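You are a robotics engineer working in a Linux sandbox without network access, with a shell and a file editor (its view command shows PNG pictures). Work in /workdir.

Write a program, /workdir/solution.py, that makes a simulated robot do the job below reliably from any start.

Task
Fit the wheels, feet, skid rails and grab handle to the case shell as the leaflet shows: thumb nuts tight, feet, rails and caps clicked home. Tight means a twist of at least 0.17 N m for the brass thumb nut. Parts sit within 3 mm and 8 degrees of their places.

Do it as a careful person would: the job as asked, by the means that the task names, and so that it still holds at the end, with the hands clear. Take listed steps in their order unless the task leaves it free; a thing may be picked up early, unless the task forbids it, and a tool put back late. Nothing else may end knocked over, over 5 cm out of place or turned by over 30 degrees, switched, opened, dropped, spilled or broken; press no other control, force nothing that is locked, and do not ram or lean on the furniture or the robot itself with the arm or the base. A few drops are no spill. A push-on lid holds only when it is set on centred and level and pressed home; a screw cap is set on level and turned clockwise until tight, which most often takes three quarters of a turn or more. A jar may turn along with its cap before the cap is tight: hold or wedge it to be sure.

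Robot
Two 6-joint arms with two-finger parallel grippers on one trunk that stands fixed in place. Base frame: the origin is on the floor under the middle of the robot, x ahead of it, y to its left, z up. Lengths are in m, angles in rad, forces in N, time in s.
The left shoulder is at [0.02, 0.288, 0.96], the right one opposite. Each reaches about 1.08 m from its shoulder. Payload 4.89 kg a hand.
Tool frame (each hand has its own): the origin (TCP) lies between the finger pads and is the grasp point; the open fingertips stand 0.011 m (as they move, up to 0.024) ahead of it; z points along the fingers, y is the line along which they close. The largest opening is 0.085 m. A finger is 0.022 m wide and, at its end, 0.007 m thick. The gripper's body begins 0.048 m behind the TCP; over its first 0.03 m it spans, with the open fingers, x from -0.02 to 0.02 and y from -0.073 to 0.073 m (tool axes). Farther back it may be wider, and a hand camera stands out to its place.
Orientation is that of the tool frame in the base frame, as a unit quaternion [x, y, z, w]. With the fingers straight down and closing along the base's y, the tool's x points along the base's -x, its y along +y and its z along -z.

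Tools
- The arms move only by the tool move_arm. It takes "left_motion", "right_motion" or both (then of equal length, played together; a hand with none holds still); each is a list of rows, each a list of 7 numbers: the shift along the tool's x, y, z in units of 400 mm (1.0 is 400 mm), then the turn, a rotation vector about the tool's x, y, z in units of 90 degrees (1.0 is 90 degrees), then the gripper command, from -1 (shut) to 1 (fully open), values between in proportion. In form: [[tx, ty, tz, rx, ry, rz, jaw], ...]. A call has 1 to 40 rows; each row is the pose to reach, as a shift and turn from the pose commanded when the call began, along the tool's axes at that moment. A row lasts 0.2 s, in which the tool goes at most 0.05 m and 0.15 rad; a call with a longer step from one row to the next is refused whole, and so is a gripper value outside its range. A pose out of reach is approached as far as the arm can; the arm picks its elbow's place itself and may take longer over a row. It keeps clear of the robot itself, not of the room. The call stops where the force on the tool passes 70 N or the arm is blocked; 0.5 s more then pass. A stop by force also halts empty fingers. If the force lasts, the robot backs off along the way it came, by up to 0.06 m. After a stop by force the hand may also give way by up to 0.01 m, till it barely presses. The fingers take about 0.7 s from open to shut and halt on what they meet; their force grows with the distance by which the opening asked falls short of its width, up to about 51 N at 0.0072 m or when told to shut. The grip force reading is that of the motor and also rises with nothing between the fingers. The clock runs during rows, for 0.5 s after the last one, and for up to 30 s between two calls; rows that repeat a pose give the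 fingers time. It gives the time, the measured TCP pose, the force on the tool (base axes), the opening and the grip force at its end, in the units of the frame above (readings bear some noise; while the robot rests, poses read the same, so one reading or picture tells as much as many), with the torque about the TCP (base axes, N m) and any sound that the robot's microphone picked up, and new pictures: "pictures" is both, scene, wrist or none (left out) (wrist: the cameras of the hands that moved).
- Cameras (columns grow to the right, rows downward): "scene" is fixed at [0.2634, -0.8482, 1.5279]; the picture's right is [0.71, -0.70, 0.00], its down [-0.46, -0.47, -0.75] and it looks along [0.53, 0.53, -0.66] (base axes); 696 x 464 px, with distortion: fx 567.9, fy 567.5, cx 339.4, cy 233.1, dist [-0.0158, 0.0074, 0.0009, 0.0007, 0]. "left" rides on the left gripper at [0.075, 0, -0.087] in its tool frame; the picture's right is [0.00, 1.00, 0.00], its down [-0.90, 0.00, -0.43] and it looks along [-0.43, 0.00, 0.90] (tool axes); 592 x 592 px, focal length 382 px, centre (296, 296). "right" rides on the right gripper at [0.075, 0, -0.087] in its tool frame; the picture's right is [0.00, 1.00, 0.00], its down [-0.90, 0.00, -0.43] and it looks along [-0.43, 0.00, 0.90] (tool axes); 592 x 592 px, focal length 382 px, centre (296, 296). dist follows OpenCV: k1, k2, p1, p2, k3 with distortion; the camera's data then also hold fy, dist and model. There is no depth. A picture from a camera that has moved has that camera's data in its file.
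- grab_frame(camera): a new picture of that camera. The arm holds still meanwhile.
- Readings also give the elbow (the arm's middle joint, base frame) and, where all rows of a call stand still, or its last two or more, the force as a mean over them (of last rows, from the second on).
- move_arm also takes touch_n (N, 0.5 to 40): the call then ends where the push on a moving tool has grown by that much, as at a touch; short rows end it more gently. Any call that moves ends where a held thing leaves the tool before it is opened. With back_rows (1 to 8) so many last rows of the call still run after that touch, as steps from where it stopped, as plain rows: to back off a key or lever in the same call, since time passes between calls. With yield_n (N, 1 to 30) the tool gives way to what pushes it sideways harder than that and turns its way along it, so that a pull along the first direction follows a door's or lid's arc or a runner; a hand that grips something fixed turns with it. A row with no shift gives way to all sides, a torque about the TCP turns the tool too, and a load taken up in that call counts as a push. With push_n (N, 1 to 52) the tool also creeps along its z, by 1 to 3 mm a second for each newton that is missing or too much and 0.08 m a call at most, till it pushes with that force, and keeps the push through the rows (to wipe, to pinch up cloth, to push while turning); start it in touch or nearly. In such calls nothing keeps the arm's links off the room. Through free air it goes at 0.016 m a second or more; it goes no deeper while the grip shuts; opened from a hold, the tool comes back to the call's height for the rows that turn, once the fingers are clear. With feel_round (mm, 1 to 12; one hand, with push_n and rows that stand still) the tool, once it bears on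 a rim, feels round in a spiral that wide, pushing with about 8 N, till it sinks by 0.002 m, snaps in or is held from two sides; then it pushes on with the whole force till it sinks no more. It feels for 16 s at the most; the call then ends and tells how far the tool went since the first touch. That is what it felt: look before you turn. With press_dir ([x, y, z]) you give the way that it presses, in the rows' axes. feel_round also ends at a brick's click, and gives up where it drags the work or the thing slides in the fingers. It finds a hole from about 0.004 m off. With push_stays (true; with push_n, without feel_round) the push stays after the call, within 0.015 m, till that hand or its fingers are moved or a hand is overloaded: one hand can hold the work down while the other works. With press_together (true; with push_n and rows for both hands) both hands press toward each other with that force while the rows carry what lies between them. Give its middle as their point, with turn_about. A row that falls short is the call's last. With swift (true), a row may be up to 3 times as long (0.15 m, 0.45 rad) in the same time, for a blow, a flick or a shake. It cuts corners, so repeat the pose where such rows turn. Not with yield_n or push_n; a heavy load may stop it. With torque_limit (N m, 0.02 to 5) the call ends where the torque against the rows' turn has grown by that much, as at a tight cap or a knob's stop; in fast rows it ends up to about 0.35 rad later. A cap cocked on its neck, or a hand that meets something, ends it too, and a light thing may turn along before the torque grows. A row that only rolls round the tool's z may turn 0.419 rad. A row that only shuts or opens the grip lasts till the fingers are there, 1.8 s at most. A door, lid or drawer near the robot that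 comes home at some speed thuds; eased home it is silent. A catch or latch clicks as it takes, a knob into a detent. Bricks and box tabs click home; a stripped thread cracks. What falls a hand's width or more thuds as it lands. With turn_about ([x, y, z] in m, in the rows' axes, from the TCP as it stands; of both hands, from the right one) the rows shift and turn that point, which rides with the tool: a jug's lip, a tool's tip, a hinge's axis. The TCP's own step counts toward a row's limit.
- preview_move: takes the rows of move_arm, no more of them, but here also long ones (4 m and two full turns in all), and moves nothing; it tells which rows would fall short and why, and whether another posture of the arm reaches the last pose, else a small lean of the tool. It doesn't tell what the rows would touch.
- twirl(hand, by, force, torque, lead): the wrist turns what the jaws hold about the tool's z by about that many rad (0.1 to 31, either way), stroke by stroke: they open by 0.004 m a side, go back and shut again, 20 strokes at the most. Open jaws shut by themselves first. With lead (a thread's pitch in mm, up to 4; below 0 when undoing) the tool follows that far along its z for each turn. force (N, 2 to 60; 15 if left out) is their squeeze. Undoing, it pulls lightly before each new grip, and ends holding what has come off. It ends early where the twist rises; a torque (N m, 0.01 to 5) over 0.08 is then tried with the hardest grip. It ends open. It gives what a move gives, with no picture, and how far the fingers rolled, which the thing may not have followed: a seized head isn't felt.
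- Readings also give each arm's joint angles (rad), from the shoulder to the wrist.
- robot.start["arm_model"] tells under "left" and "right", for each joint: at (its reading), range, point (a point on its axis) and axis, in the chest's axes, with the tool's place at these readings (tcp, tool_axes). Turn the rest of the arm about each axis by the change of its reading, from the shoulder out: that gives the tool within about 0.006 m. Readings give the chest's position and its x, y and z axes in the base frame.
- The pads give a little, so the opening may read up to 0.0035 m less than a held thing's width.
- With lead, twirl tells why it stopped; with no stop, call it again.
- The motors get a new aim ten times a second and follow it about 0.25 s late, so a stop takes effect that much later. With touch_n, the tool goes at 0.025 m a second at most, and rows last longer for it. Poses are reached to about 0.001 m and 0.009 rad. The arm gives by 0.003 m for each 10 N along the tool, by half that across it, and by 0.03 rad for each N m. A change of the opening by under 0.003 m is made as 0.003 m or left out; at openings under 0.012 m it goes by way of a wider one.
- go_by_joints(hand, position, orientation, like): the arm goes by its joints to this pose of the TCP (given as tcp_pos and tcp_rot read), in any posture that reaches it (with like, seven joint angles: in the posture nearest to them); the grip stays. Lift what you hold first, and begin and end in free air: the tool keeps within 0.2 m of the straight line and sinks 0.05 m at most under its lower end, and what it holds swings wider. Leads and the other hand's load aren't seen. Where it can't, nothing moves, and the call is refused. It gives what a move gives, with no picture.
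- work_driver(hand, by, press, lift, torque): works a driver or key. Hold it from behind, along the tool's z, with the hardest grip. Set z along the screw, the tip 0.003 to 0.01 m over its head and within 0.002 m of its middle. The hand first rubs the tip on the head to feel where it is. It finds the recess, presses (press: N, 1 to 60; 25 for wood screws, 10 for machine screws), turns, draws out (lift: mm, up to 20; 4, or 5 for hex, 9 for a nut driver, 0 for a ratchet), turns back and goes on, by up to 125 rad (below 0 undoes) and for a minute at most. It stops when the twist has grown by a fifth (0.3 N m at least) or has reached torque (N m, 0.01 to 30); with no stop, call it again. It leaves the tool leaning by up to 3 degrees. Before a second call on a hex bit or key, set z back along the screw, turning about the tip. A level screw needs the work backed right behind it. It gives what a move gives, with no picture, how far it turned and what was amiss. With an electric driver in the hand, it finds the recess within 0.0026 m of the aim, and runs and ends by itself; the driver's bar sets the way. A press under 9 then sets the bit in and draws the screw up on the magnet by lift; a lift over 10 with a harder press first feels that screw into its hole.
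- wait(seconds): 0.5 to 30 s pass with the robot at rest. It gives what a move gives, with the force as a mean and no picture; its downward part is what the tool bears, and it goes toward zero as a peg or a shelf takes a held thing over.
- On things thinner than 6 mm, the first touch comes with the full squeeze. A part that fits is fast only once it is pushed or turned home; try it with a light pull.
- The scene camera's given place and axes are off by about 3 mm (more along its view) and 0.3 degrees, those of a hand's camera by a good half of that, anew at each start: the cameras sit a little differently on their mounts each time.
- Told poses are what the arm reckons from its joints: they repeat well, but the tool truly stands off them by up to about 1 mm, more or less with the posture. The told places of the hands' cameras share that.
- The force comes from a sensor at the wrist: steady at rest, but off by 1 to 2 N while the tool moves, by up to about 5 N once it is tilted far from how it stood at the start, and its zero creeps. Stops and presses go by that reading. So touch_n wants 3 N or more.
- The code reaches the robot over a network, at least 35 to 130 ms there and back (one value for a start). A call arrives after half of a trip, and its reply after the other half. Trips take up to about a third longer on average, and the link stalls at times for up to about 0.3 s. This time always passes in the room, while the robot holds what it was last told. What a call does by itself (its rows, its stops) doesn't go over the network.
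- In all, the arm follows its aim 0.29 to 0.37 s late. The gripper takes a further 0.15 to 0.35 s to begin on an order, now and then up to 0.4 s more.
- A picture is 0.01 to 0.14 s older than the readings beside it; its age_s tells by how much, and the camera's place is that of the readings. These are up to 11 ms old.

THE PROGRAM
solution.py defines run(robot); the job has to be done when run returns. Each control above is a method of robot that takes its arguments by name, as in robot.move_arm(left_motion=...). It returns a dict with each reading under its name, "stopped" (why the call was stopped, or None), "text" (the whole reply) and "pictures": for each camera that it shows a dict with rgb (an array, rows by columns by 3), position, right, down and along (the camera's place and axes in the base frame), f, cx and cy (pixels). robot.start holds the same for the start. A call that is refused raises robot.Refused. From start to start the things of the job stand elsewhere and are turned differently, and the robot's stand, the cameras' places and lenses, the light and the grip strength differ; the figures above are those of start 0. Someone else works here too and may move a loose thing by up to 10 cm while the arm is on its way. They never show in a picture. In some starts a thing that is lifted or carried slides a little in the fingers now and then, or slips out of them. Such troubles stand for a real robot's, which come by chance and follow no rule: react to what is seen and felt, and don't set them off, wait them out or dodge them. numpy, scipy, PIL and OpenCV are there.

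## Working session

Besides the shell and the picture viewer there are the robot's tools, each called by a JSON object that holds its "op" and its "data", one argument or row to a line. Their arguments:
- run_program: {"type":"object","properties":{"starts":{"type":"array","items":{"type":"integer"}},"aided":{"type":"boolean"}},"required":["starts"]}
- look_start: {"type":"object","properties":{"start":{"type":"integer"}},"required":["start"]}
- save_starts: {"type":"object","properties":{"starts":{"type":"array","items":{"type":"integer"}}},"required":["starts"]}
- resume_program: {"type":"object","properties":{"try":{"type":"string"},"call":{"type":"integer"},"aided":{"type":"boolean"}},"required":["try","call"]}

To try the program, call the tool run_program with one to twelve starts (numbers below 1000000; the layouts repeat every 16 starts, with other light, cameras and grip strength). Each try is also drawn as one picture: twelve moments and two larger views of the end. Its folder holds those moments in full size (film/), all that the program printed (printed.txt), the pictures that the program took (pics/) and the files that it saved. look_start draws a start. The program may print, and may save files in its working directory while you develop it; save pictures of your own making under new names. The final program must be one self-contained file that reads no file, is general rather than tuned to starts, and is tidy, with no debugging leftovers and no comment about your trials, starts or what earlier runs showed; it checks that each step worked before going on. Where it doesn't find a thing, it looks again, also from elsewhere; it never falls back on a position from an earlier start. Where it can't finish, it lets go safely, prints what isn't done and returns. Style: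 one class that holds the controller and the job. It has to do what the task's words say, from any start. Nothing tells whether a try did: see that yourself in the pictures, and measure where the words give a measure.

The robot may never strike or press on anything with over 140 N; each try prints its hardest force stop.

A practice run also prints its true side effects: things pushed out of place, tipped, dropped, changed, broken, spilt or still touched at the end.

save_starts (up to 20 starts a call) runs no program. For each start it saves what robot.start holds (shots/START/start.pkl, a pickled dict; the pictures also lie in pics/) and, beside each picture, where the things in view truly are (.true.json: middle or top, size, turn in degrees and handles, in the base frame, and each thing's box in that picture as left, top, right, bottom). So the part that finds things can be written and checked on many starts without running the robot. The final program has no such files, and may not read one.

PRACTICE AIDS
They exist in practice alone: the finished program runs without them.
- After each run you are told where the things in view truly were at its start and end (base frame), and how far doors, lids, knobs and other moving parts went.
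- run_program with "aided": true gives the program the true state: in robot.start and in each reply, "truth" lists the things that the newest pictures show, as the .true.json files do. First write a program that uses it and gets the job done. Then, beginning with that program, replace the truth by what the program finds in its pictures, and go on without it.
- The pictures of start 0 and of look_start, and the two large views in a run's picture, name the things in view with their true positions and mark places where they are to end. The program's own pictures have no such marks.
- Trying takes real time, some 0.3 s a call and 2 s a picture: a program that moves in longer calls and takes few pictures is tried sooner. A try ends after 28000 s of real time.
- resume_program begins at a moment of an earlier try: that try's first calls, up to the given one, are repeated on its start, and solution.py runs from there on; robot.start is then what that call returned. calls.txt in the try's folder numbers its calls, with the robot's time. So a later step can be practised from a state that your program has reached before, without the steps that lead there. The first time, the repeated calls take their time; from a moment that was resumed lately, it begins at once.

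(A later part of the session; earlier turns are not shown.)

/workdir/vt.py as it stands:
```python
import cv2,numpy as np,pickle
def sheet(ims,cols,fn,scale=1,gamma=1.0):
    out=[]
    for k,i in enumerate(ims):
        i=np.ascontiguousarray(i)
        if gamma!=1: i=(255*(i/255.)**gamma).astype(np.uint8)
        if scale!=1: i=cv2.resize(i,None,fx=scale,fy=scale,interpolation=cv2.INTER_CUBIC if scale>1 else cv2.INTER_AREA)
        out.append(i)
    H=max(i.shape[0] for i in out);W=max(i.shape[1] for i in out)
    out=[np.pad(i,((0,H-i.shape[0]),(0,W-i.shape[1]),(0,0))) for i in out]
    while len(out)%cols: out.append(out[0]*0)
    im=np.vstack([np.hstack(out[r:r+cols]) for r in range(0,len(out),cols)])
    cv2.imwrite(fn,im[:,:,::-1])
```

View /workdir/v/a.png

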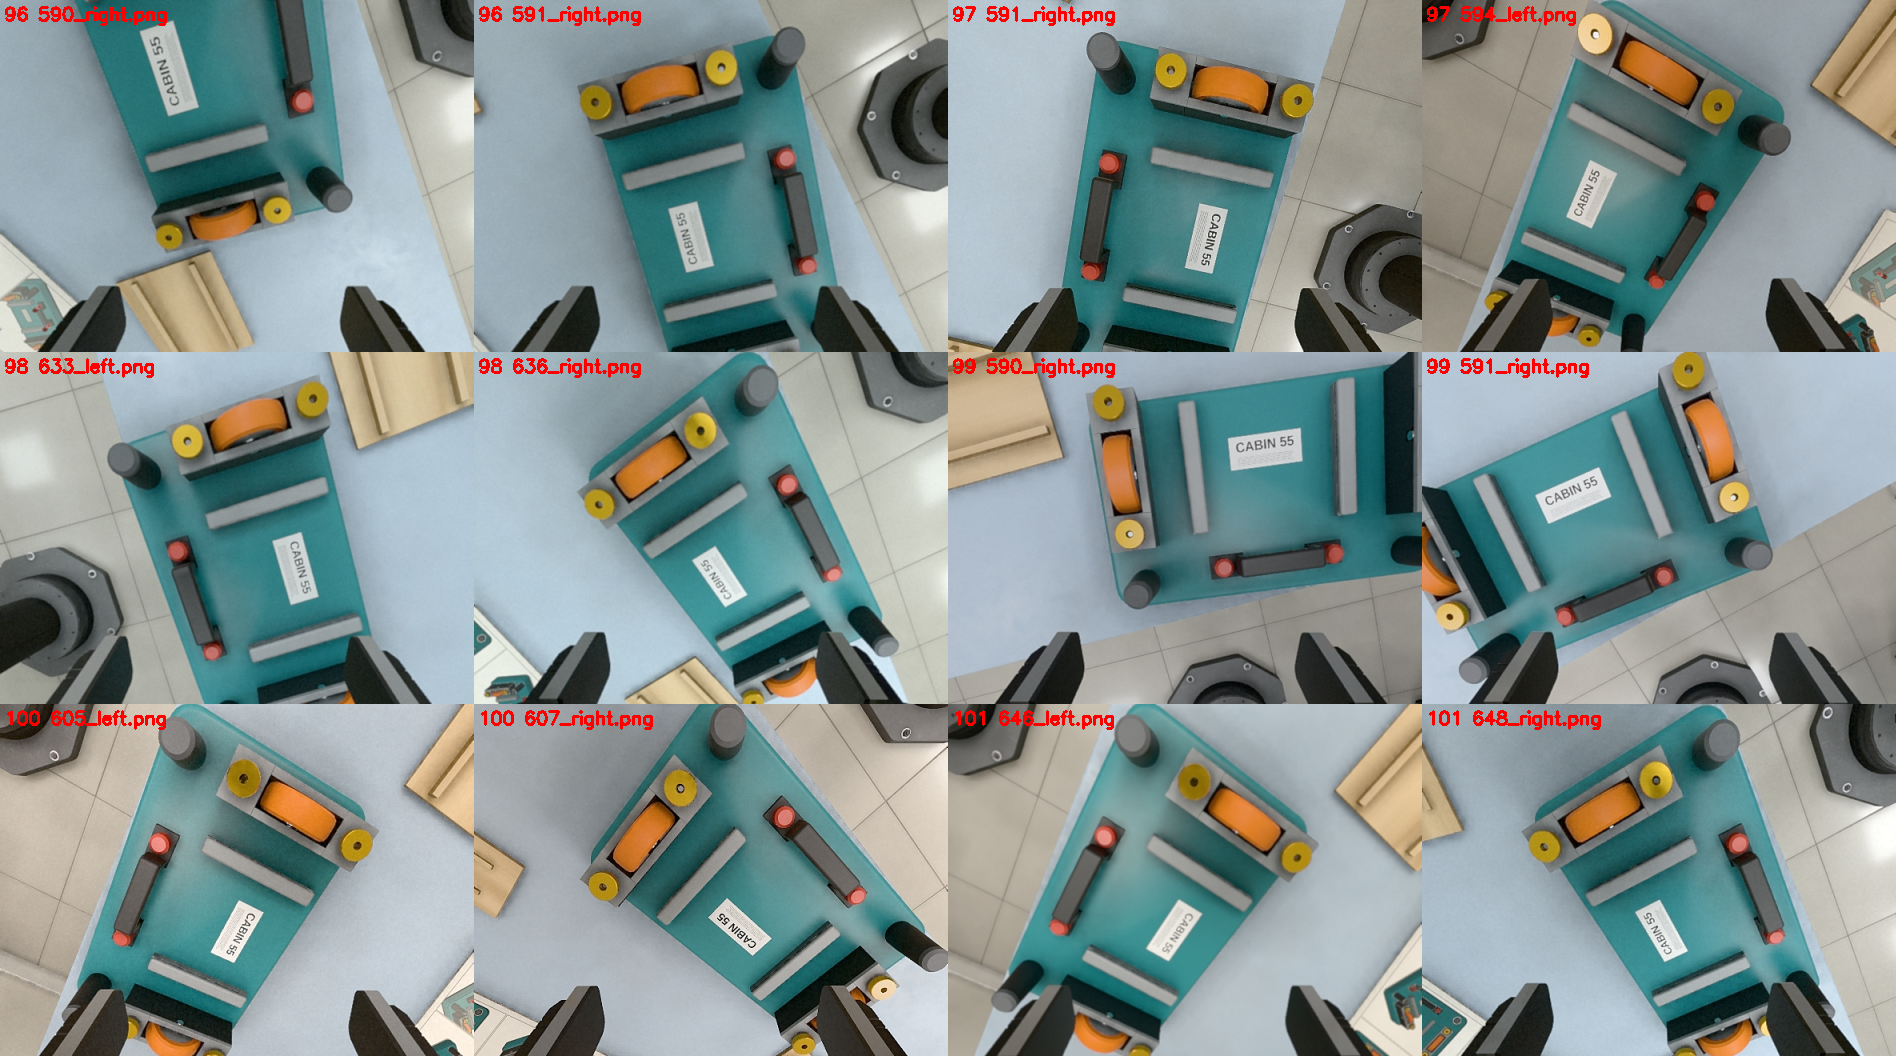

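View /workdir/v/b.png

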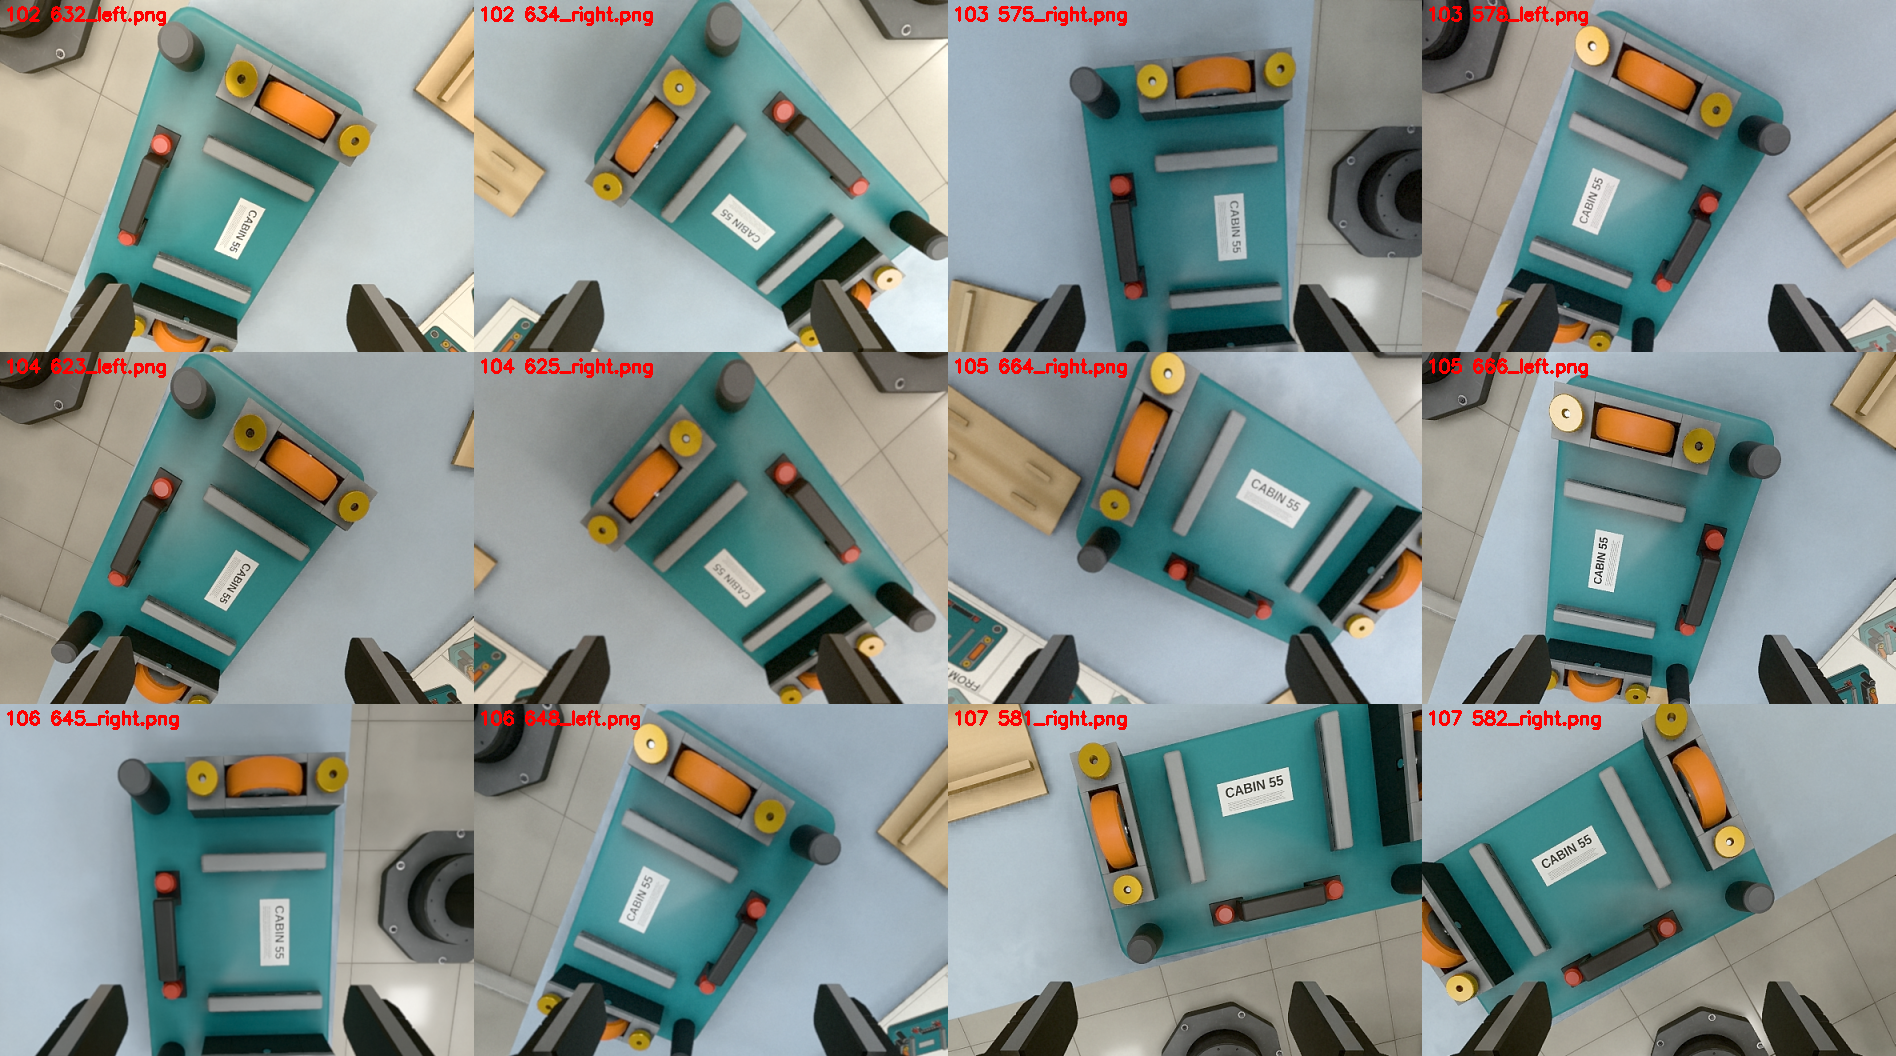

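{"op": "run_program", "data": {
  "starts": [108,109,110,111,112,113,114,115,116,117,118,119]
}}

```text
start 108: the program ran to its end; ended at 1665 s after 585 calls; force stops 0; side effects: none; picture: runs/050_start108/film.png
truly, at the start (base frame, m): teal case shell middle [0.841, -0.064, 0.785], turned -86.0 degrees; black wheel housing middle [0.681, 0.071, 0.759], turned 7.0 degrees; orange case wheel middle [0.937, -0.315, 0.78], turned 180.0 degrees; grey axle keeper middle [1.03, 0.279, 0.759], turned -98.0 degrees; black wheel housing middle [0.844, 0.268, 0.759], turned -106.0 degrees; orange case wheel middle [0.937, -0.405, 0.78], turned 180.0 degrees; grey axle keeper middle [1.018, 0.189, 0.759], turned -98.0 degrees; black grab handle middle [0.701, -0.555, 0.757], turned -156.0 degrees; black case foot middle [0.663, -0.113, 0.754], turned 108.0 degrees; grey skid rail middle [0.766, 0.343, 0.748], turned -102.0 degrees; red handle cap middle [0.655, -0.283, 0.747], turned -24.0 degrees; black case foot middle [0.807, -0.303, 0.754], turned 112.0 degrees; grey skid rail middle [0.765, 0.498, 0.748], turned -16.0 degrees; red handle cap middle [0.702, -0.364, 0.747], turned -155.0 degrees; brass thumb nut middle [1.007, -0.499, 0.746], turned 33.0 degrees; brass thumb nut middle [0.743, -0.311, 0.746], turned 145.0 degrees
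truly, at the end (base frame, m): teal case shell middle [0.725, -0.061, 0.785], turned -88.0 degrees; black wheel housing middle [0.758, -0.194, 0.799], turned -88.0 degrees; orange case wheel middle [0.759, -0.195, 0.814], turned -178.0 degrees; grey axle keeper middle [0.749, 0.075, 0.821], turned -89.0 degrees; black wheel housing middle [0.749, 0.075, 0.799], turned -88.0 degrees; orange case wheel middle [0.749, 0.075, 0.814], turned -178.0 degrees; grey axle keeper middle [0.757, -0.195, 0.821], turned -88.0 degrees; black grab handle middle [0.658, -0.062, 0.797], turned -88.0 degrees; black case foot middle [0.645, 0.072, 0.813], turned 96.0 degrees; grey skid rail middle [0.751, 0.012, 0.788], turned -88.0 degrees; red handle cap middle [0.659, -0.117, 0.794], turned 69.0 degrees; black case foot middle [0.654, -0.198, 0.813], turned -74.0 degrees; grey skid rail middle [0.756, -0.132, 0.788], turned -88.0 degrees; red handle cap middle [0.655, -0.009, 0.794], turned -62.0 degrees; brass thumb nut middle [0.801, 0.077, 0.83], turned -166.0 degrees; brass thumb nut middle [0.697, 0.074, 0.83], turned -32.0 degrees
All parts are fitted.

start 109: the program ran to its end; ended at 2239 s after 707 calls; force stops 0; side effects: none; picture: runs/050_start109/film.png
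truly, at the start (base frame, m): teal case shell middle [0.866, -0.052, 0.785], turned -93.0 degrees; black wheel housing middle [0.792, 0.167, 0.759], turned -84.0 degrees; orange case wheel middle [0.994, -0.316, 0.78], turned 174.0 degrees; grey axle keeper middle [1.013, 0.287, 0.759], turned -84.0 degrees; black wheel housing middle [0.815, 0.247, 0.759], turned -83.0 degrees; orange case wheel middle [0.984, -0.406, 0.78], turned 174.0 degrees; grey axle keeper middle [1.023, 0.197, 0.759], turned -84.0 degrees; black grab handle middle [0.705, -0.374, 0.757], turned 100.0 degrees; black case foot middle [0.702, -0.167, 0.754], turned 32.0 degrees; grey skid rail middle [0.745, 0.4, 0.748], turned -87.0 degrees; red handle cap middle [0.807, -0.53, 0.747], turned 175.0 degrees; black case foot middle [1.076, -0.13, 0.754], turned 83.0 degrees; grey skid rail middle [0.813, 0.314, 0.748], turned -94.0 degrees; red handle cap middle [0.761, -0.504, 0.747], turned 53.0 degrees; brass thumb nut middle [0.717, 0.027, 0.746], turned -167.0 degrees; brass thumb nut middle [0.846, -0.41, 0.746], turned 44.0 degrees
truly, at the end (base frame, m): teal case shell middle [0.771, -0.011, 0.785], turned -94.0 degrees; black wheel housing middle [0.788, -0.148, 0.799], turned -94.0 degrees; orange case wheel middle [0.809, 0.122, 0.814], turned 175.0 degrees; grey axle keeper middle [0.809, 0.122, 0.821], turned -95.0 degrees; black wheel housing middle [0.809, 0.122, 0.799], turned -95.0 degrees; orange case wheel middle [0.788, -0.148, 0.814], turned 175.0 degrees; grey axle keeper middle [0.789, -0.148, 0.821], turned -94.0 degrees; black grab handle middle [0.704, -0.006, 0.797], turned -95.0 degrees; black case foot middle [0.685, -0.14, 0.813], turned 113.0 degrees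; grey skid rail middle [0.805, 0.059, 0.788], turned -95.0 degrees; red handle cap middle [0.708, 0.048, 0.794], turned -89.0 degrees; black case foot middle [0.706, 0.129, 0.813], turned -102.0 degrees; grey skid rail middle [0.794, -0.085, 0.788], turned -94.0 degrees; red handle cap middle [0.699, -0.06, 0.794], turned 155.0 degrees; brass thumb nut middle [0.758, 0.125, 0.83], turned -133.0 degrees; brass thumb nut middle [0.861, 0.117, 0.83], turned -127.0 degrees
Setback: a part slipped from the left hand
Setback: a part slipped from the right hand
Setback: a part slipped from the right hand
All parts are fitted.

start 110: the program ran to its end; ended at 1955 s after 634 calls; force stops 0; side effects: none; picture: runs/050_start110/film.png
truly, at the start (base frame, m): teal case shell middle [0.848, -0.048, 0.785], turned 91.0 degrees; black wheel housing middle [0.731, 0.196, 0.759], turned -80.0 degrees; orange case wheel middle [0.938, -0.289, 0.78], turned -172.0 degrees; grey axle keeper middle [0.897, 0.312, 0.759], turned -81.0 degrees; black wheel housing middle [0.667, 0.472, 0.759], turned 166.0 degrees; orange case wheel middle [0.951, -0.378, 0.78], turned -172.0 degrees; grey axle keeper middle [0.911, 0.223, 0.759], turned -81.0 degrees; black grab handle middle [0.684, -0.416, 0.757], turned -104.0 degrees; black case foot middle [0.714, -0.552, 0.754], turned -54.0 degrees; grey skid rail middle [0.71, 0.318, 0.748], turned -107.0 degrees; red handle cap middle [0.826, -0.483, 0.747], turned 95.0 degrees; black case foot middle [0.704, -0.242, 0.754], turned -86.0 degrees; grey skid rail middle [0.792, 0.443, 0.748], turned 96.0 degrees; red handle cap middle [0.641, -0.281, 0.747], turned -129.0 degrees; brass thumb nut middle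 [0.936, -0.492, 0.746], turned -22.0 degrees; brass thumb nut middle [0.773, -0.378, 0.746], turned -104.0 degrees
truly, at the end (base frame, m): teal case shell middle [0.734, -0.028, 0.785], turned 89.0 degrees; black wheel housing middle [0.71, 0.107, 0.799], turned -91.0 degrees; orange case wheel middle [0.704, -0.163, 0.814], turned 179.0 degrees; grey axle keeper middle [0.71, 0.107, 0.821], turned -91.0 degrees; black wheel housing middle [0.703, -0.162, 0.799], turned -91.0 degrees; orange case wheel middle [0.711, 0.107, 0.814], turned 179.0 degrees; grey axle keeper middle [0.703, -0.163, 0.821], turned -91.0 degrees; black grab handle middle [0.802, -0.029, 0.797], turned -91.0 degrees; black case foot middle [0.813, 0.105, 0.813], turned -10.0 degrees; grey skid rail middle [0.705, -0.1, 0.788], turned -92.0 degrees; red handle cap middle [0.803, 0.024, 0.794], turned -161.0 degrees; black case foot middle [0.807, -0.165, 0.813], turned 80.0 degrees; grey skid rail middle [0.708, 0.044, 0.788], turned 88.0 degrees; red handle cap middle [0.801, -0.084, 0.794], turned 136.0 degrees; brass thumb nut middle [0.755, -0.164, 0.83], turned 159.0 degrees; brass thumb nut middle [0.761, 0.106, 0.83], turned 97.0 degrees
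Setback: a part slipped from the right hand
Setback: a part slipped from the right hand
All parts are fitted.

start 111: the program ran to its end; ended at 1696 s after 609 calls; force stops 0; side effects: none; picture: runs/050_start111/film.png
truly, at the start (base frame, m): teal case shell middle [0.813, -0.04, 0.785], turned 180.0 degrees; black wheel housing middle [0.719, 0.122, 0.759], turned 84.0 degrees; orange case wheel middle [1.048, -0.286, 0.78], turned 167.0 degrees; grey axle keeper middle [0.941, 0.289, 0.759], turned -87.0 degrees; black wheel housing middle [0.93, 0.434, 0.759], turned -131.0 degrees; orange case wheel middle [1.027, -0.374, 0.78], turned 167.0 degrees; grey axle keeper middle [0.945, 0.199, 0.759], turned -87.0 degrees; black grab handle middle [0.683, -0.34, 0.757], turned -91.0 degrees; black case foot middle [0.933, -0.438, 0.754], turned 75.0 degrees; grey skid rail middle [0.699, 0.294, 0.748], turned 77.0 degrees; red handle cap middle [0.76, -0.204, 0.747], turned 164.0 degrees; black case foot middle [0.832, -0.212, 0.754], turned -120.0 degrees; grey skid rail middle [0.748, 0.416, 0.748], turned -13.0 degrees; red handle cap middle [0.747, -0.33, 0.747], turned 140.0 degrees; brass thumb nut middle [0.95, -0.193, 0.746], turned 105.0 degrees; brass thumb nut middle [0.656, -0.219, 0.746], turned -105.0 degrees
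truly, at the end (base frame, m): teal case shell middle [0.749, 0.004, 0.785], turned 108.0 degrees; black wheel housing middle [0.68, 0.123, 0.799], turned -72.0 degrees; orange case wheel middle [0.68, 0.123, 0.814], turned 19.0 degrees; grey axle keeper middle [0.68, 0.123, 0.821], turned -72.0 degrees; black wheel housing middle [0.765, -0.133, 0.799], turned 109.0 degrees; orange case wheel middle [0.765, -0.133, 0.814], turned -161.0 degrees; grey axle keeper middle [0.765, -0.133, 0.821], turned -71.0 degrees; black grab handle middle [0.814, 0.026, 0.797], turned 108.0 degrees; black case foot middle [0.778, 0.156, 0.813], turned -60.0 degrees; grey skid rail middle [0.7, 0.064, 0.788], turned 109.0 degrees; red handle cap middle [0.796, 0.077, 0.794], turned -101.0 degrees; black case foot middle [0.864, -0.1, 0.813], turned -83.0 degrees; grey skid rail middle [0.745, -0.073, 0.788], turned -72.0 degrees; red handle cap middle [0.831, -0.025, 0.794], turned 69.0 degrees; brass thumb nut middle [0.814, -0.116, 0.83], turned -93.0 degrees; brass thumb nut middle [0.716, -0.149, 0.83], turned -67.0 degrees
Setback: the shell is not where it was
All parts are fitted.

start 112: the program ran to its end; ended at 2367 s after 702 calls; force stops 0; side effects: none; picture: runs/050_start112/film.png
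truly, at the start (base frame, m): teal case shell middle [0.907, -0.183, 0.785], turned -93.0 degrees; black wheel housing middle [0.708, 0.015, 0.759], turned -161.0 degrees; orange case wheel middle [0.957, -0.427, 0.78], turned 172.0 degrees; grey axle keeper middle [0.959, 0.15, 0.759], turned -99.0 degrees; black wheel housing middle [0.716, 0.251, 0.759], turned 113.0 degrees; orange case wheel middle [0.945, -0.516, 0.78], turned 172.0 degrees; grey axle keeper middle [0.945, 0.062, 0.759], turned -99.0 degrees; black grab handle middle [0.667, -0.395, 0.757], turned -97.0 degrees; black case foot middle [0.75, -0.462, 0.754], turned -80.0 degrees; grey skid rail middle [0.99, 0.239, 0.748], turned 81.0 degrees; red handle cap middle [0.679, -0.255, 0.747], turned 143.0 degrees; black case foot middle [0.909, -0.697, 0.754], turned -151.0 degrees; grey skid rail middle [0.773, 0.353, 0.748], turned -128.0 degrees; red handle cap middle [0.815, -0.414, 0.747], turned 22.0 degrees; brass thumb nut middle [0.681, -0.161, 0.746], turned -82.0 degrees; brass thumb nut middle [0.861, -0.569, 0.746], turned -159.0 degrees
truly, at the end (base frame, m): teal case shell middle [0.739, -0.144, 0.785], turned -98.0 degrees; black wheel housing middle [0.748, -0.281, 0.799], turned 82.0 degrees; orange case wheel middle [0.784, -0.014, 0.814], turned 172.0 degrees; grey axle keeper middle [0.785, -0.013, 0.821], turned -98.0 degrees; black wheel housing middle [0.785, -0.013, 0.799], turned 82.0 degrees; orange case wheel middle [0.748, -0.281, 0.814], turned 172.0 degrees; grey axle keeper middle [0.747, -0.281, 0.821], turned -98.0 degrees; black grab handle middle [0.672, -0.134, 0.797], turned -98.0 degrees; black case foot middle [0.644, -0.266, 0.813], turned 100.0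 degrees; grey skid rail middle [0.756, -0.219, 0.788], turned 82.0 degrees; red handle cap middle [0.679, -0.08, 0.794], turned -139.0 degrees; black case foot middle [0.683, 0.001, 0.813], turned 98.0 degrees; grey skid rail middle [0.777, -0.076, 0.788], turned -98.0 degrees; red handle cap middle [0.664, -0.187, 0.794], turned 117.0 degrees; brass thumb nut middle [0.837, -0.021, 0.83], turned 71.0 degrees; brass thumb nut middle [0.798, -0.289, 0.83], turned 11.0 degrees
Setback: the housing has moved
Setback: a part slipped from the right hand
Setback: a part slipped from the right hand
Setback: a part slipped from the right hand
Setback: a part slipped from the right hand
Setback: the fingers missed the keeper
Setback: the fingers missed the keeper
All parts are fitted.

start 113: the program ran to its end; ended at 1602 s after 569 calls; force stops 0; side effects: none; picture: runs/050_start113/film.png
truly, at the start (base frame, m): teal case shell middle [0.827, -0.063, 0.785], turned 86.0 degrees; black wheel housing middle [0.799, 0.168, 0.759], turned 93.0 degrees; orange case wheel middle [0.968, -0.313, 0.78], turned 166.0 degrees; grey axle keeper middle [0.954, 0.268, 0.759], turned -90.0 degrees; black wheel housing middle [0.771, 0.267, 0.759], turned -98.0 degrees; orange case wheel middle [0.946, -0.401, 0.78], turned 166.0 degrees; grey axle keeper middle [0.954, 0.178, 0.759], turned -90.0 degrees; black grab handle middle [0.725, -0.356, 0.757], turned -82.0 degrees; black case foot middle [0.827, -0.287, 0.754], turned -162.0 degrees; grey skid rail middle [1.019, 0.386, 0.748], turned 72.0 degrees; red handle cap middle [0.961, -0.514, 0.747], turned -10.0 degrees; black case foot middle [0.844, -0.361, 0.754], turned 142.0 degrees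; grey skid rail middle [0.844, 0.442, 0.748], turned 97.0 degrees; red handle cap middle [0.826, -0.42, 0.747], turned -164.0 degrees; brass thumb nut middle [1.096, -0.429, 0.746], turned 162.0 degrees; brass thumb nut middle [0.869, -0.445, 0.746], turned -91.0 degrees
truly, at the end (base frame, m): teal case shell middle [0.78, -0.068, 0.785], turned 92.0 degrees; black wheel housing middle [0.757, -0.204, 0.799], turned -87.0 degrees; orange case wheel middle [0.746, 0.065, 0.814], turned -177.0 degrees; grey axle keeper middle [0.747, 0.066, 0.821], turned -87.0 degrees; black wheel housing middle [0.746, 0.066, 0.799], turned -87.0 degrees; orange case wheel middle [0.758, -0.205, 0.814], turned -177.0 degrees; grey axle keeper middle [0.758, -0.204, 0.821], turned -88.0 degrees; black grab handle middle [0.848, -0.065, 0.797], turned 93.0 degrees; black case foot middle [0.85, 0.07, 0.813], turned -81.0 degrees; grey skid rail middle [0.755, -0.141, 0.788], turned 92.0 degrees; red handle cap middle [0.845, -0.012, 0.794], turned -159.0 degrees; black case foot middle [0.861, -0.2, 0.813], turned -73.0 degrees; grey skid rail middle [0.749, 0.002, 0.788], turned 92.0 degrees; red handle cap middle [0.85, -0.12, 0.794], turned -55.0 degrees; brass thumb nut middle [0.798, 0.068, 0.83], turned 172.0 degrees; brass thumb nut middle [0.694, 0.063, 0.83], turned 112.0 degrees
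All parts are fitted.

start 114: the program ran to its end; ended at 1679 s after 583 calls; force stops 0; side effects: none; picture: runs/050_start114/film.png
truly, at the start (base frame, m): teal case shell middle [0.816, 0.004, 0.785], turned -9.0 degrees; black wheel housing middle [0.726, 0.239, 0.759], turned -105.0 degrees; orange case wheel middle [1.052, -0.233, 0.78], turned -179.0 degrees; grey axle keeper middle [0.911, 0.303, 0.759], turned -84.0 degrees; black wheel housing middle [0.907, 0.404, 0.759], turned 91.0 degrees; orange case wheel middle [1.054, -0.323, 0.78], turned -179.0 degrees; grey axle keeper middle [0.921, 0.213, 0.759], turned -84.0 degrees; black grab handle middle [0.725, -0.344, 0.757], turned 89.0 degrees; black case foot middle [0.828, -0.371, 0.754], turned 21.0 degrees; grey skid rail middle [0.681, 0.339, 0.748], turned 72.0 degrees; red handle cap middle [0.675, -0.162, 0.747], turned -101.0 degrees; black case foot middle [0.844, -0.225, 0.754], turned -137.0 degrees; grey skid rail middle [0.714, 0.469, 0.748], turned 64.0 degrees; red handle cap middle [0.918, -0.223, 0.747], turned -8.0 degrees; brass thumb nut middle [0.909, -0.495, 0.746], turned -101.0 degrees; brass thumb nut middle [0.953, -0.36, 0.746], turned 79.0 degrees
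truly, at the end (base frame, m): teal case shell middle [0.719, 0.061, 0.785], turned -87.0 degrees; black wheel housing middle [0.754, -0.072, 0.799], turned -86.0 degrees; orange case wheel middle [0.74, 0.198, 0.814], turned -177.0 degrees; grey axle keeper middle [0.74, 0.197, 0.821], turned -87.0 degrees; black wheel housing middle [0.741, 0.197, 0.799], turned -88.0 degrees; orange case wheel middle [0.754, -0.072, 0.814], turned -176.0 degrees; grey axle keeper middle [0.753, -0.073, 0.821], turned -87.0 degrees; black grab handle middle [0.65, 0.058, 0.797], turned -87.0 degrees; black case foot middle [0.636, 0.192, 0.813], turned 149.0 degrees; grey skid rail middle [0.743, 0.134, 0.788], turned 93.0 degrees; red handle cap middle [0.653, 0.004, 0.794], turned -159.0 degrees; black case foot middle [0.649, -0.078, 0.813], turned 107.0 degrees; grey skid rail middle [0.75, -0.01, 0.788], turned 93.0 degrees; red handle cap middle [0.648, 0.112, 0.794], turned 85.0 degrees; brass thumb nut middle [0.701, -0.075, 0.83], turned 88.0 degrees; brass thumb nut middle [0.792, 0.2, 0.83], turned 152.0 degrees
Setback: the thumb nut has moved
All parts are fitted.

start 115: the program ran to its end; ended at 1614 s after 537 calls; force stops 0; side effects: none; picture: runs/050_start115/film.png
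truly, at the start (base frame, m): teal case shell middle [0.807, -0.113, 0.785], turned -87.0 degrees; black wheel housing middle [0.723, 0.142, 0.759], turned -86.0 degrees; orange case wheel middle [0.878, -0.349, 0.78], turned 178.0 degrees; grey axle keeper middle [0.894, 0.218, 0.759], turned -90.0 degrees; black wheel housing middle [0.713, 0.222, 0.759], turned -102.0 degrees; orange case wheel middle [0.875, -0.439, 0.78], turned 178.0 degrees; grey axle keeper middle [0.893, 0.128, 0.759], turned -90.0 degrees; black grab handle middle [0.753, -0.44, 0.757], turned 135.0 degrees; black case foot middle [0.976, -0.199, 0.754], turned -106.0 degrees; grey skid rail middle [0.95, 0.337, 0.748], turned -116.0 degrees; red handle cap middle [0.654, -0.314, 0.747], turned 74.0 degrees; black case foot middle [1.03, -0.54, 0.754], turned -53.0 degrees; grey skid rail middle [0.734, 0.349, 0.748], turned 33.0 degrees; red handle cap middle [0.754, -0.324, 0.747], turned -115.0 degrees; brass thumb nut middle [0.783, -0.565, 0.746], turned -18.0 degrees; brass thumb nut middle [0.719, -0.545, 0.746], turned -30.0 degrees
truly, at the end (base frame, m): teal case shell middle [0.754, -0.115, 0.785], turned -91.0 degrees; black wheel housing middle [0.781, -0.25, 0.799], turned -90.0 degrees; orange case wheel middle [0.781, -0.25, 0.814], turned 180.0 degrees; grey axle keeper middle [0.783, 0.02, 0.821], turned -91.0 degrees; black wheel housing middle [0.784, 0.02, 0.799], turned -91.0 degrees; orange case wheel middle [0.785, 0.02, 0.814], turned 179.0 degrees; grey axle keeper middle [0.781, -0.25, 0.821], turned 89.0 degrees; black grab handle middle [0.686, -0.114, 0.797], turned -91.0 degrees; black case foot middle [0.68, 0.021, 0.813], turned 135.0 degrees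; grey skid rail middle [0.781, -0.187, 0.788], turned -91.0 degrees; red handle cap middle [0.685, -0.168, 0.794], turned -120.0 degrees; black case foot middle [0.676, -0.249, 0.813], turned 78.0 degrees; grey skid rail middle [0.783, -0.043, 0.788], turned 89.0 degrees; red handle cap middle [0.687, -0.06, 0.794], turned 37.0 degrees; brass thumb nut middle [0.732, 0.021, 0.83], turned -177.0 degrees; brass thumb nut middle [0.836, 0.019, 0.83], turned 156.0 degrees
Setback: a part slipped from the right hand
All parts are fitted.

start 116: the program ran to its end; ended at 2590 s after 684 calls; force stops 0; side effects: none; picture: runs/050_start116/film.png
truly, at the start (base frame, m): teal case shell middle [0.85, -0.046, 0.785], turned -84.0 degrees; black wheel housing middle [0.674, -0.049, 0.759], turned 0.0 degrees; orange case wheel middle [0.943, -0.309, 0.78], turned -174.0 degrees; grey axle keeper middle [0.91, 0.285, 0.759], turned -90.0 degrees; black wheel housing middle [1.002, 0.37, 0.759], turned 86.0 degrees; orange case wheel middle [0.952, -0.398, 0.78], turned -174.0 degrees; grey axle keeper middle [0.91, 0.195, 0.759], turned -90.0 degrees; black grab handle middle [0.743, -0.544, 0.757], turned 58.0 degrees; black case foot middle [0.834, -0.479, 0.754], turned -115.0 degrees; grey skid rail middle [0.739, 0.312, 0.748], turned -69.0 degrees; red handle cap middle [1.002, -0.233, 0.747], turned -98.0 degrees; black case foot middle [1.04, -0.416, 0.754], turned 85.0 degrees; grey skid rail middle [0.776, 0.421, 0.748], turned -98.0 degrees; red handle cap middle [0.691, -0.353, 0.747], turned -83.0 degrees; brass thumb nut middle [0.703, -0.149, 0.746], turned -174.0 degrees; brass thumb nut middle [0.75, -0.406, 0.746],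 turned 106.0 degrees
truly, at the end (base frame, m): teal case shell middle [0.745, -0.066, 0.785], turned -81.0 degrees; black wheel housing middle [0.753, 0.072, 0.799], turned 98.0 degrees; orange case wheel middle [0.793, -0.195, 0.814], turned -172.0 degrees; grey axle keeper middle [0.752, 0.072, 0.821], turned -82.0 degrees; black wheel housing middle [0.793, -0.196, 0.799], turned 98.0 degrees; orange case wheel middle [0.753, 0.072, 0.814], turned -172.0 degrees; grey axle keeper middle [0.793, -0.195, 0.821], turned -82.0 degrees; black grab handle middle [0.743, -0.544, 0.757], turned 58.0 degrees; black case foot middle [0.803, -0.415, 0.754], turned 159.0 degrees; grey skid rail middle [0.739, 0.312, 0.748], turned -69.0 degrees; red handle cap middle [1.002, -0.233, 0.747], turned -98.0 degrees; black case foot middle [1.04, -0.416, 0.754], turned 85.0 degrees; grey skid rail middle [0.776, 0.421, 0.748], turned -98.0 degrees; red handle cap middle [0.691, -0.353, 0.747], turned -83.0 degrees; brass thumb nut middle [0.763, -0.253, 0.746], turned 40.0 degrees; brass thumb nut middle [0.701, 0.064, 0.83], turned -54.0 degrees
Setback: a foot has moved
Setback: a part slipped from the right hand
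Setback: a part slipped from the right hand
Setback: a part slipped from the right hand
Setback: the thumb nut has moved
Setback: the thumb nut has moved
Setback: the thumb nut has moved
Setback: the thumb nut has moved
Setback: the thumb nut has moved
Setback: the thumb nut has moved
Setback: the thumb nut has moved
Setback: the thumb nut has moved
Setback: the thumb nut has moved
Setback: the thumb nut has moved
Setback: the thumb nut has moved
Setback: the thumb nut has moved
Setback: the thumb nut has moved
Setback: the thumb nut has moved
Setback: the thumb nut has moved
Setback: the thumb nut has moved
Setback: the thumb nut has moved
Setback: the thumb nut has moved
Setback: the thumb nut has moved
Not fitted: 1 x thumb nut, 2 x foot, 2 x rail, 1 x handle, 2 x cap

start 117: the program ran to its end; ended at 1768 s after 606 calls; force stops 0; side effects: none; picture: runs/050_start117/film.png
truly, at the start (base frame, m): teal case shell middle [0.825, -0.05, 0.785], turned -90.0 degrees; black wheel housing middle [0.715, 0.219, 0.759], turned -133.0 degrees; orange case wheel middle [0.929, -0.302, 0.78], turned 163.0 degrees; grey axle keeper middle [0.926, 0.277, 0.759], turned -97.0 degrees; black wheel housing middle [0.711, 0.463, 0.759], turned -23.0 degrees; orange case wheel middle [0.902, -0.388, 0.78], turned 163.0 degrees; grey axle keeper middle [0.916, 0.188, 0.759], turned -97.0 degrees; black grab handle middle [0.85, -0.509, 0.757], turned -41.0 degrees; black case foot middle [0.694, -0.366, 0.754], turned 12.0 degrees; grey skid rail middle [0.759, 0.331, 0.748], turned -86.0 degrees; red handle cap middle [0.662, -0.258, 0.747], turned 106.0 degrees; black case foot middle [0.788, -0.357, 0.754], turned 77.0 degrees; grey skid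 rail middle [0.961, 0.395, 0.748], turned -65.0 degrees; red handle cap middle [0.735, -0.421, 0.747], turned -148.0 degrees; brass thumb nut middle [0.686, -0.094, 0.746], turned -44.0 degrees; brass thumb nut middle [1.034, -0.294, 0.746], turned 128.0 degrees
truly, at the end (base frame, m): teal case shell middle [0.726, -0.072, 0.785], turned -92.0 degrees; black wheel housing middle [0.76, 0.062, 0.799], turned -93.0 degrees; orange case wheel middle [0.76, 0.061, 0.814], turned 178.0 degrees; grey axle keeper middle [0.749, -0.208, 0.821], turned -92.0 degrees; black wheel housing middle [0.75, -0.208, 0.799], turned 88.0 degrees; orange case wheel middle [0.75, -0.208, 0.814], turned 178.0 degrees; grey axle keeper middle [0.759, 0.061, 0.821], turned -93.0 degrees; black grab handle middle [0.659, -0.07, 0.797], turned 88.0 degrees; black case foot middle [0.645, -0.204, 0.813], turned 114.0 degrees; grey skid rail middle [0.757, -0.001, 0.788], turned -92.0 degrees; red handle cap middle [0.66, -0.016, 0.794], turned -169.0 degrees; black case foot middle [0.656, 0.065, 0.813], turned -99.0 degrees; grey skid rail middle [0.752, -0.145, 0.788], turned -92.0 degrees; red handle cap middle [0.656, -0.124, 0.794], turned -45.0 degrees; brass thumb nut middle [0.697, -0.206, 0.83], turned 113.0 degrees; brass thumb nut middle [0.707, 0.064, 0.83], turned -81.0 degrees
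All parts are fitted.

start 118: the program ran to its end; ended at 1760 s after 592 calls; force stops 0; side effects: none; picture: runs/050_start118/film.png
truly, at the start (base frame, m): teal case shell middle [0.839, -0.051, 0.785], turned -84.0 degrees; black wheel housing middle [0.676, 0.11, 0.759], turned -6.0 degrees; orange case wheel middle [0.928, -0.3, 0.78], turned -179.0 degrees; grey axle keeper middle [0.915, 0.282, 0.759], turned -90.0 degrees; black wheel housing middle [0.844, 0.462, 0.759], turned 55.0 degrees; orange case wheel middle [0.93, -0.39, 0.78], turned -179.0 degrees; grey axle keeper middle [0.916, 0.192, 0.759], turned -90.0 degrees; black grab handle middle [0.686, -0.423, 0.757], turned 76.0 degrees; black case foot middle [0.83, -0.438, 0.754], turned -7.0 degrees; grey skid rail middle [0.698, 0.303, 0.748], turned -80.0 degrees; red handle cap middle [0.781, -0.547, 0.747], turned 23.0 degrees; black case foot middle [1.005, -0.304, 0.754], turned 84.0 degrees; grey skid rail middle [0.729, 0.244, 0.748], turned -101.0 degrees; red handle cap middle [0.802, -0.312, 0.747], turned -50.0 degrees; brass thumb nut middle [0.661, -0.222, 0.746], turned 176.0 degrees; brass thumb nut middle [0.746, -0.32, 0.746], turned 40.0 degrees
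truly, at the end (base frame, m): teal case shell middle [0.743, -0.093, 0.785], turned -86.0 degrees; black wheel housing middle [0.78, -0.225, 0.799], turned -85.0 degrees; orange case wheel middle [0.781, -0.224, 0.814], turned -176.0 degrees; grey axle keeper middle [0.761, 0.045, 0.821], turned -86.0 degrees; black wheel housing middle [0.762, 0.044, 0.799], turned 94.0 degrees; orange case wheel middle [0.761, 0.045, 0.814], turned -176.0 degrees; grey axle keeper middle [0.781, -0.225, 0.821], turned -86.0 degrees; black grab handle middle [0.675, -0.097, 0.797], turned 94.0 degrees; black case foot middle [0.677, -0.233, 0.813], turned -113.0 degrees; grey skid rail middle [0.776, -0.162, 0.788], turned 94.0 degrees; red handle cap middle [0.679, -0.151, 0.794], turned 131.0 degrees; black case foot middle [0.657, 0.037, 0.813], turned 123.0 degrees; grey skid rail middle [0.766, -0.019, 0.788], turned -86.0 degrees; red handle cap middle [0.671, -0.044, 0.794], turned 36.0 degrees; brass thumb nut middle [0.709, 0.04, 0.83], turned 4.0 degrees; brass thumb nut middle [0.728, -0.229, 0.83], turned -164.0 degrees
Setback: a part slipped from the right hand
All parts are fitted.

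start 119: the program ran to its end; ended at 3187 s after 795 calls; force stops 0; side effects: tr foot0 on the floor; picture: runs/050_start119/film.png
truly, at the start (base frame, m): teal case shell middle [0.797, -0.094, 0.785], turned 173.0 degrees; black wheel housing middle [0.701, 0.138, 0.759], turned 63.0 degrees; orange case wheel middle [0.933, -0.395, 0.78], turned -157.0 degrees; grey axle keeper middle [0.996, 0.219, 0.759], turned -106.0 degrees; black wheel housing middle [0.797, 0.254, 0.759], turned 122.0 degrees; orange case wheel middle [0.969, -0.478, 0.78], turned -157.0 degrees; grey axle keeper middle [0.971, 0.133, 0.759], turned -106.0 degrees; black grab handle middle [0.648, -0.332, 0.757], turned 103.0 degrees; black case foot middle [0.827, -0.453, 0.754], turned -3.0 degrees; grey skid rail middle [0.88, 0.438, 0.748], turned -142.0 degrees; red handle cap middle [0.984, -0.284, 0.747], turned 76.0 degrees; black case foot middle [0.866, -0.278, 0.754], turned 116.0 degrees; grey skid rail middle [0.68, 0.34, 0.748], turned -6.0 degrees; red handle cap middle [0.732, -0.478, 0.747], turned 82.0 degrees; brass thumb nut middle [1.024, -0.097, 0.746], turned 42.0 degrees; brass thumb nut middle [0.679, -0.493, 0.746], turned -139.0 degrees
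truly, at the end (base frame, m): teal case shell middle [0.721, 0.007, 0.785], turned 95.0 degrees; black wheel housing middle [0.681, 0.138, 0.799], turned -85.0 degrees; orange case wheel middle [0.707, -0.13, 0.814], turned -174.0 degrees; grey axle keeper middle [0.705, -0.131, 0.821], turned -85.0 degrees; black wheel housing middle [0.706, -0.13, 0.799], turned 96.0 degrees; orange case wheel middle [0.681, 0.138, 0.814], turned 5.0 degrees; grey axle keeper middle [0.681, 0.138, 0.821], turned -85.0 degrees; black grab handle middle [0.648, -0.332, 0.757], turned 103.0 degrees; black case foot middle [1.011, 0.073, 0.014], turned 39.0 degrees; grey skid rail middle [0.88, 0.438, 0.748], turned -142.0 degrees; red handle cap middle [0.984, -0.284, 0.747], turned 76.0 degrees; black case foot middle [0.809, -0.121, 0.813], turned -69.0 degrees; grey skid rail middle [0.68, 0.34, 0.748], turned -6.0 degrees; red handle cap middle [0.732, -0.478, 0.747], turned 82.0 degrees; brass thumb nut middle [0.733, 0.143, 0.83], turned -55.0 degrees; brass thumb nut middle [0.654, -0.135, 0.83], turned 44.0 degrees
Setback: a part slipped from the right hand
Setback: no foot is to be seen
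Setback: no foot is to be seen
Setback: no foot is to be seen
Setback: no foot is to be seen
Setback: no foot is to be seen
Setback: no foot is to be seen
Setback: no foot is to be seen
Setback: no foot is to be seen
Setback: no foot is to be seen
Setback: no foot is to be seen
Setback: no foot is to be seen
Setback: no foot is to be seen
Setback: no foot is to be seen
Setback: no foot is to be seen
Setback: no foot is to be seen
Setback: no foot is to be seen
Setback: no foot is to be seen
Setback: no foot is to be seen
Not fitted: 1 x foot, 2 x rail, 1 x handle, 2 x cap
```

```bash
cd /workdir; ls; cat runs/050_start116/printed.txt | head -60; ls runs/050_start116/pics | wc -l; cat fs.py
```

```text
bak_028
bak_035
bak_040
bak_043
base.py
build.py
cal.py
dev.py
dev_034.py
devwrap.py
e.py
ed.py
fin.py
final_043.py
final_049.py
fs.py
idt.py
kin_test.py
lg.sh
lint.py
meas.py
o0.txt
pics
pinch.py
q.py
q2.py
runs
shots
sl.py
solution.py
src
st.py
start0
t.py
t2.py
t3.py
t4.py
t5.py
t6.py
t7.py
t8.py
t9.py
v
vt.py
x1.py
x2.py
x3.py
x4.py
x5.py
x6.py
x7.py
x8.py
x9.py
xa.py
xb.py
Setback: a foot has moved
Setback: a part slipped from the right hand
Setback: a part slipped from the right hand
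Setback: a part slipped from the right hand
Setback: the thumb nut has moved
Setback: the thumb nut has moved
Setback: the thumb nut has moved
Setback: the thumb nut has moved
Setback: the thumb nut has moved
Setback: the thumb nut has moved
Setback: the thumb nut has moved
Setback: the thumb nut has moved
Setback: the thumb nut has moved
Setback: the thumb nut has moved
Setback: the thumb nut has moved
Setback: the thumb nut has moved
Setback: the thumb nut has moved
Setback: the thumb nut has moved
Setback: the thumb nut has moved
Setback: the thumb nut has moved
Setback: the thumb nut has moved
Setback: the thumb nut has moved
Setback: the thumb nut has moved
Not fitted: 1 x thumb nut, 2 x foot, 2 x rail, 1 x handle, 2 x cap
732
"""fs.py run cols scale n n n...: a sheet of a final run's pictures by file number"""
import sys,glob,cv2,numpy as np
from vt import sheet
R,cols,scale=sys.argv[1],int(sys.argv[2]),float(sys.argv[3]); ims=[]
for n in sys.argv[4:]:
    for f in sorted(glob.glob(f'runs/{R}/pics/{int(n):03d}_*.png')):
        im=np.ascontiguousarray(cv2.imread(f)[:,:,::-1]); cv2.putText(im,f.split('/')[-1][:-4],(3,22),0,0.8,(255,0,0),2); ims.append(im)
sheet(ims,cols,'v/a.png',scale=scale,gamma=0.75)
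```

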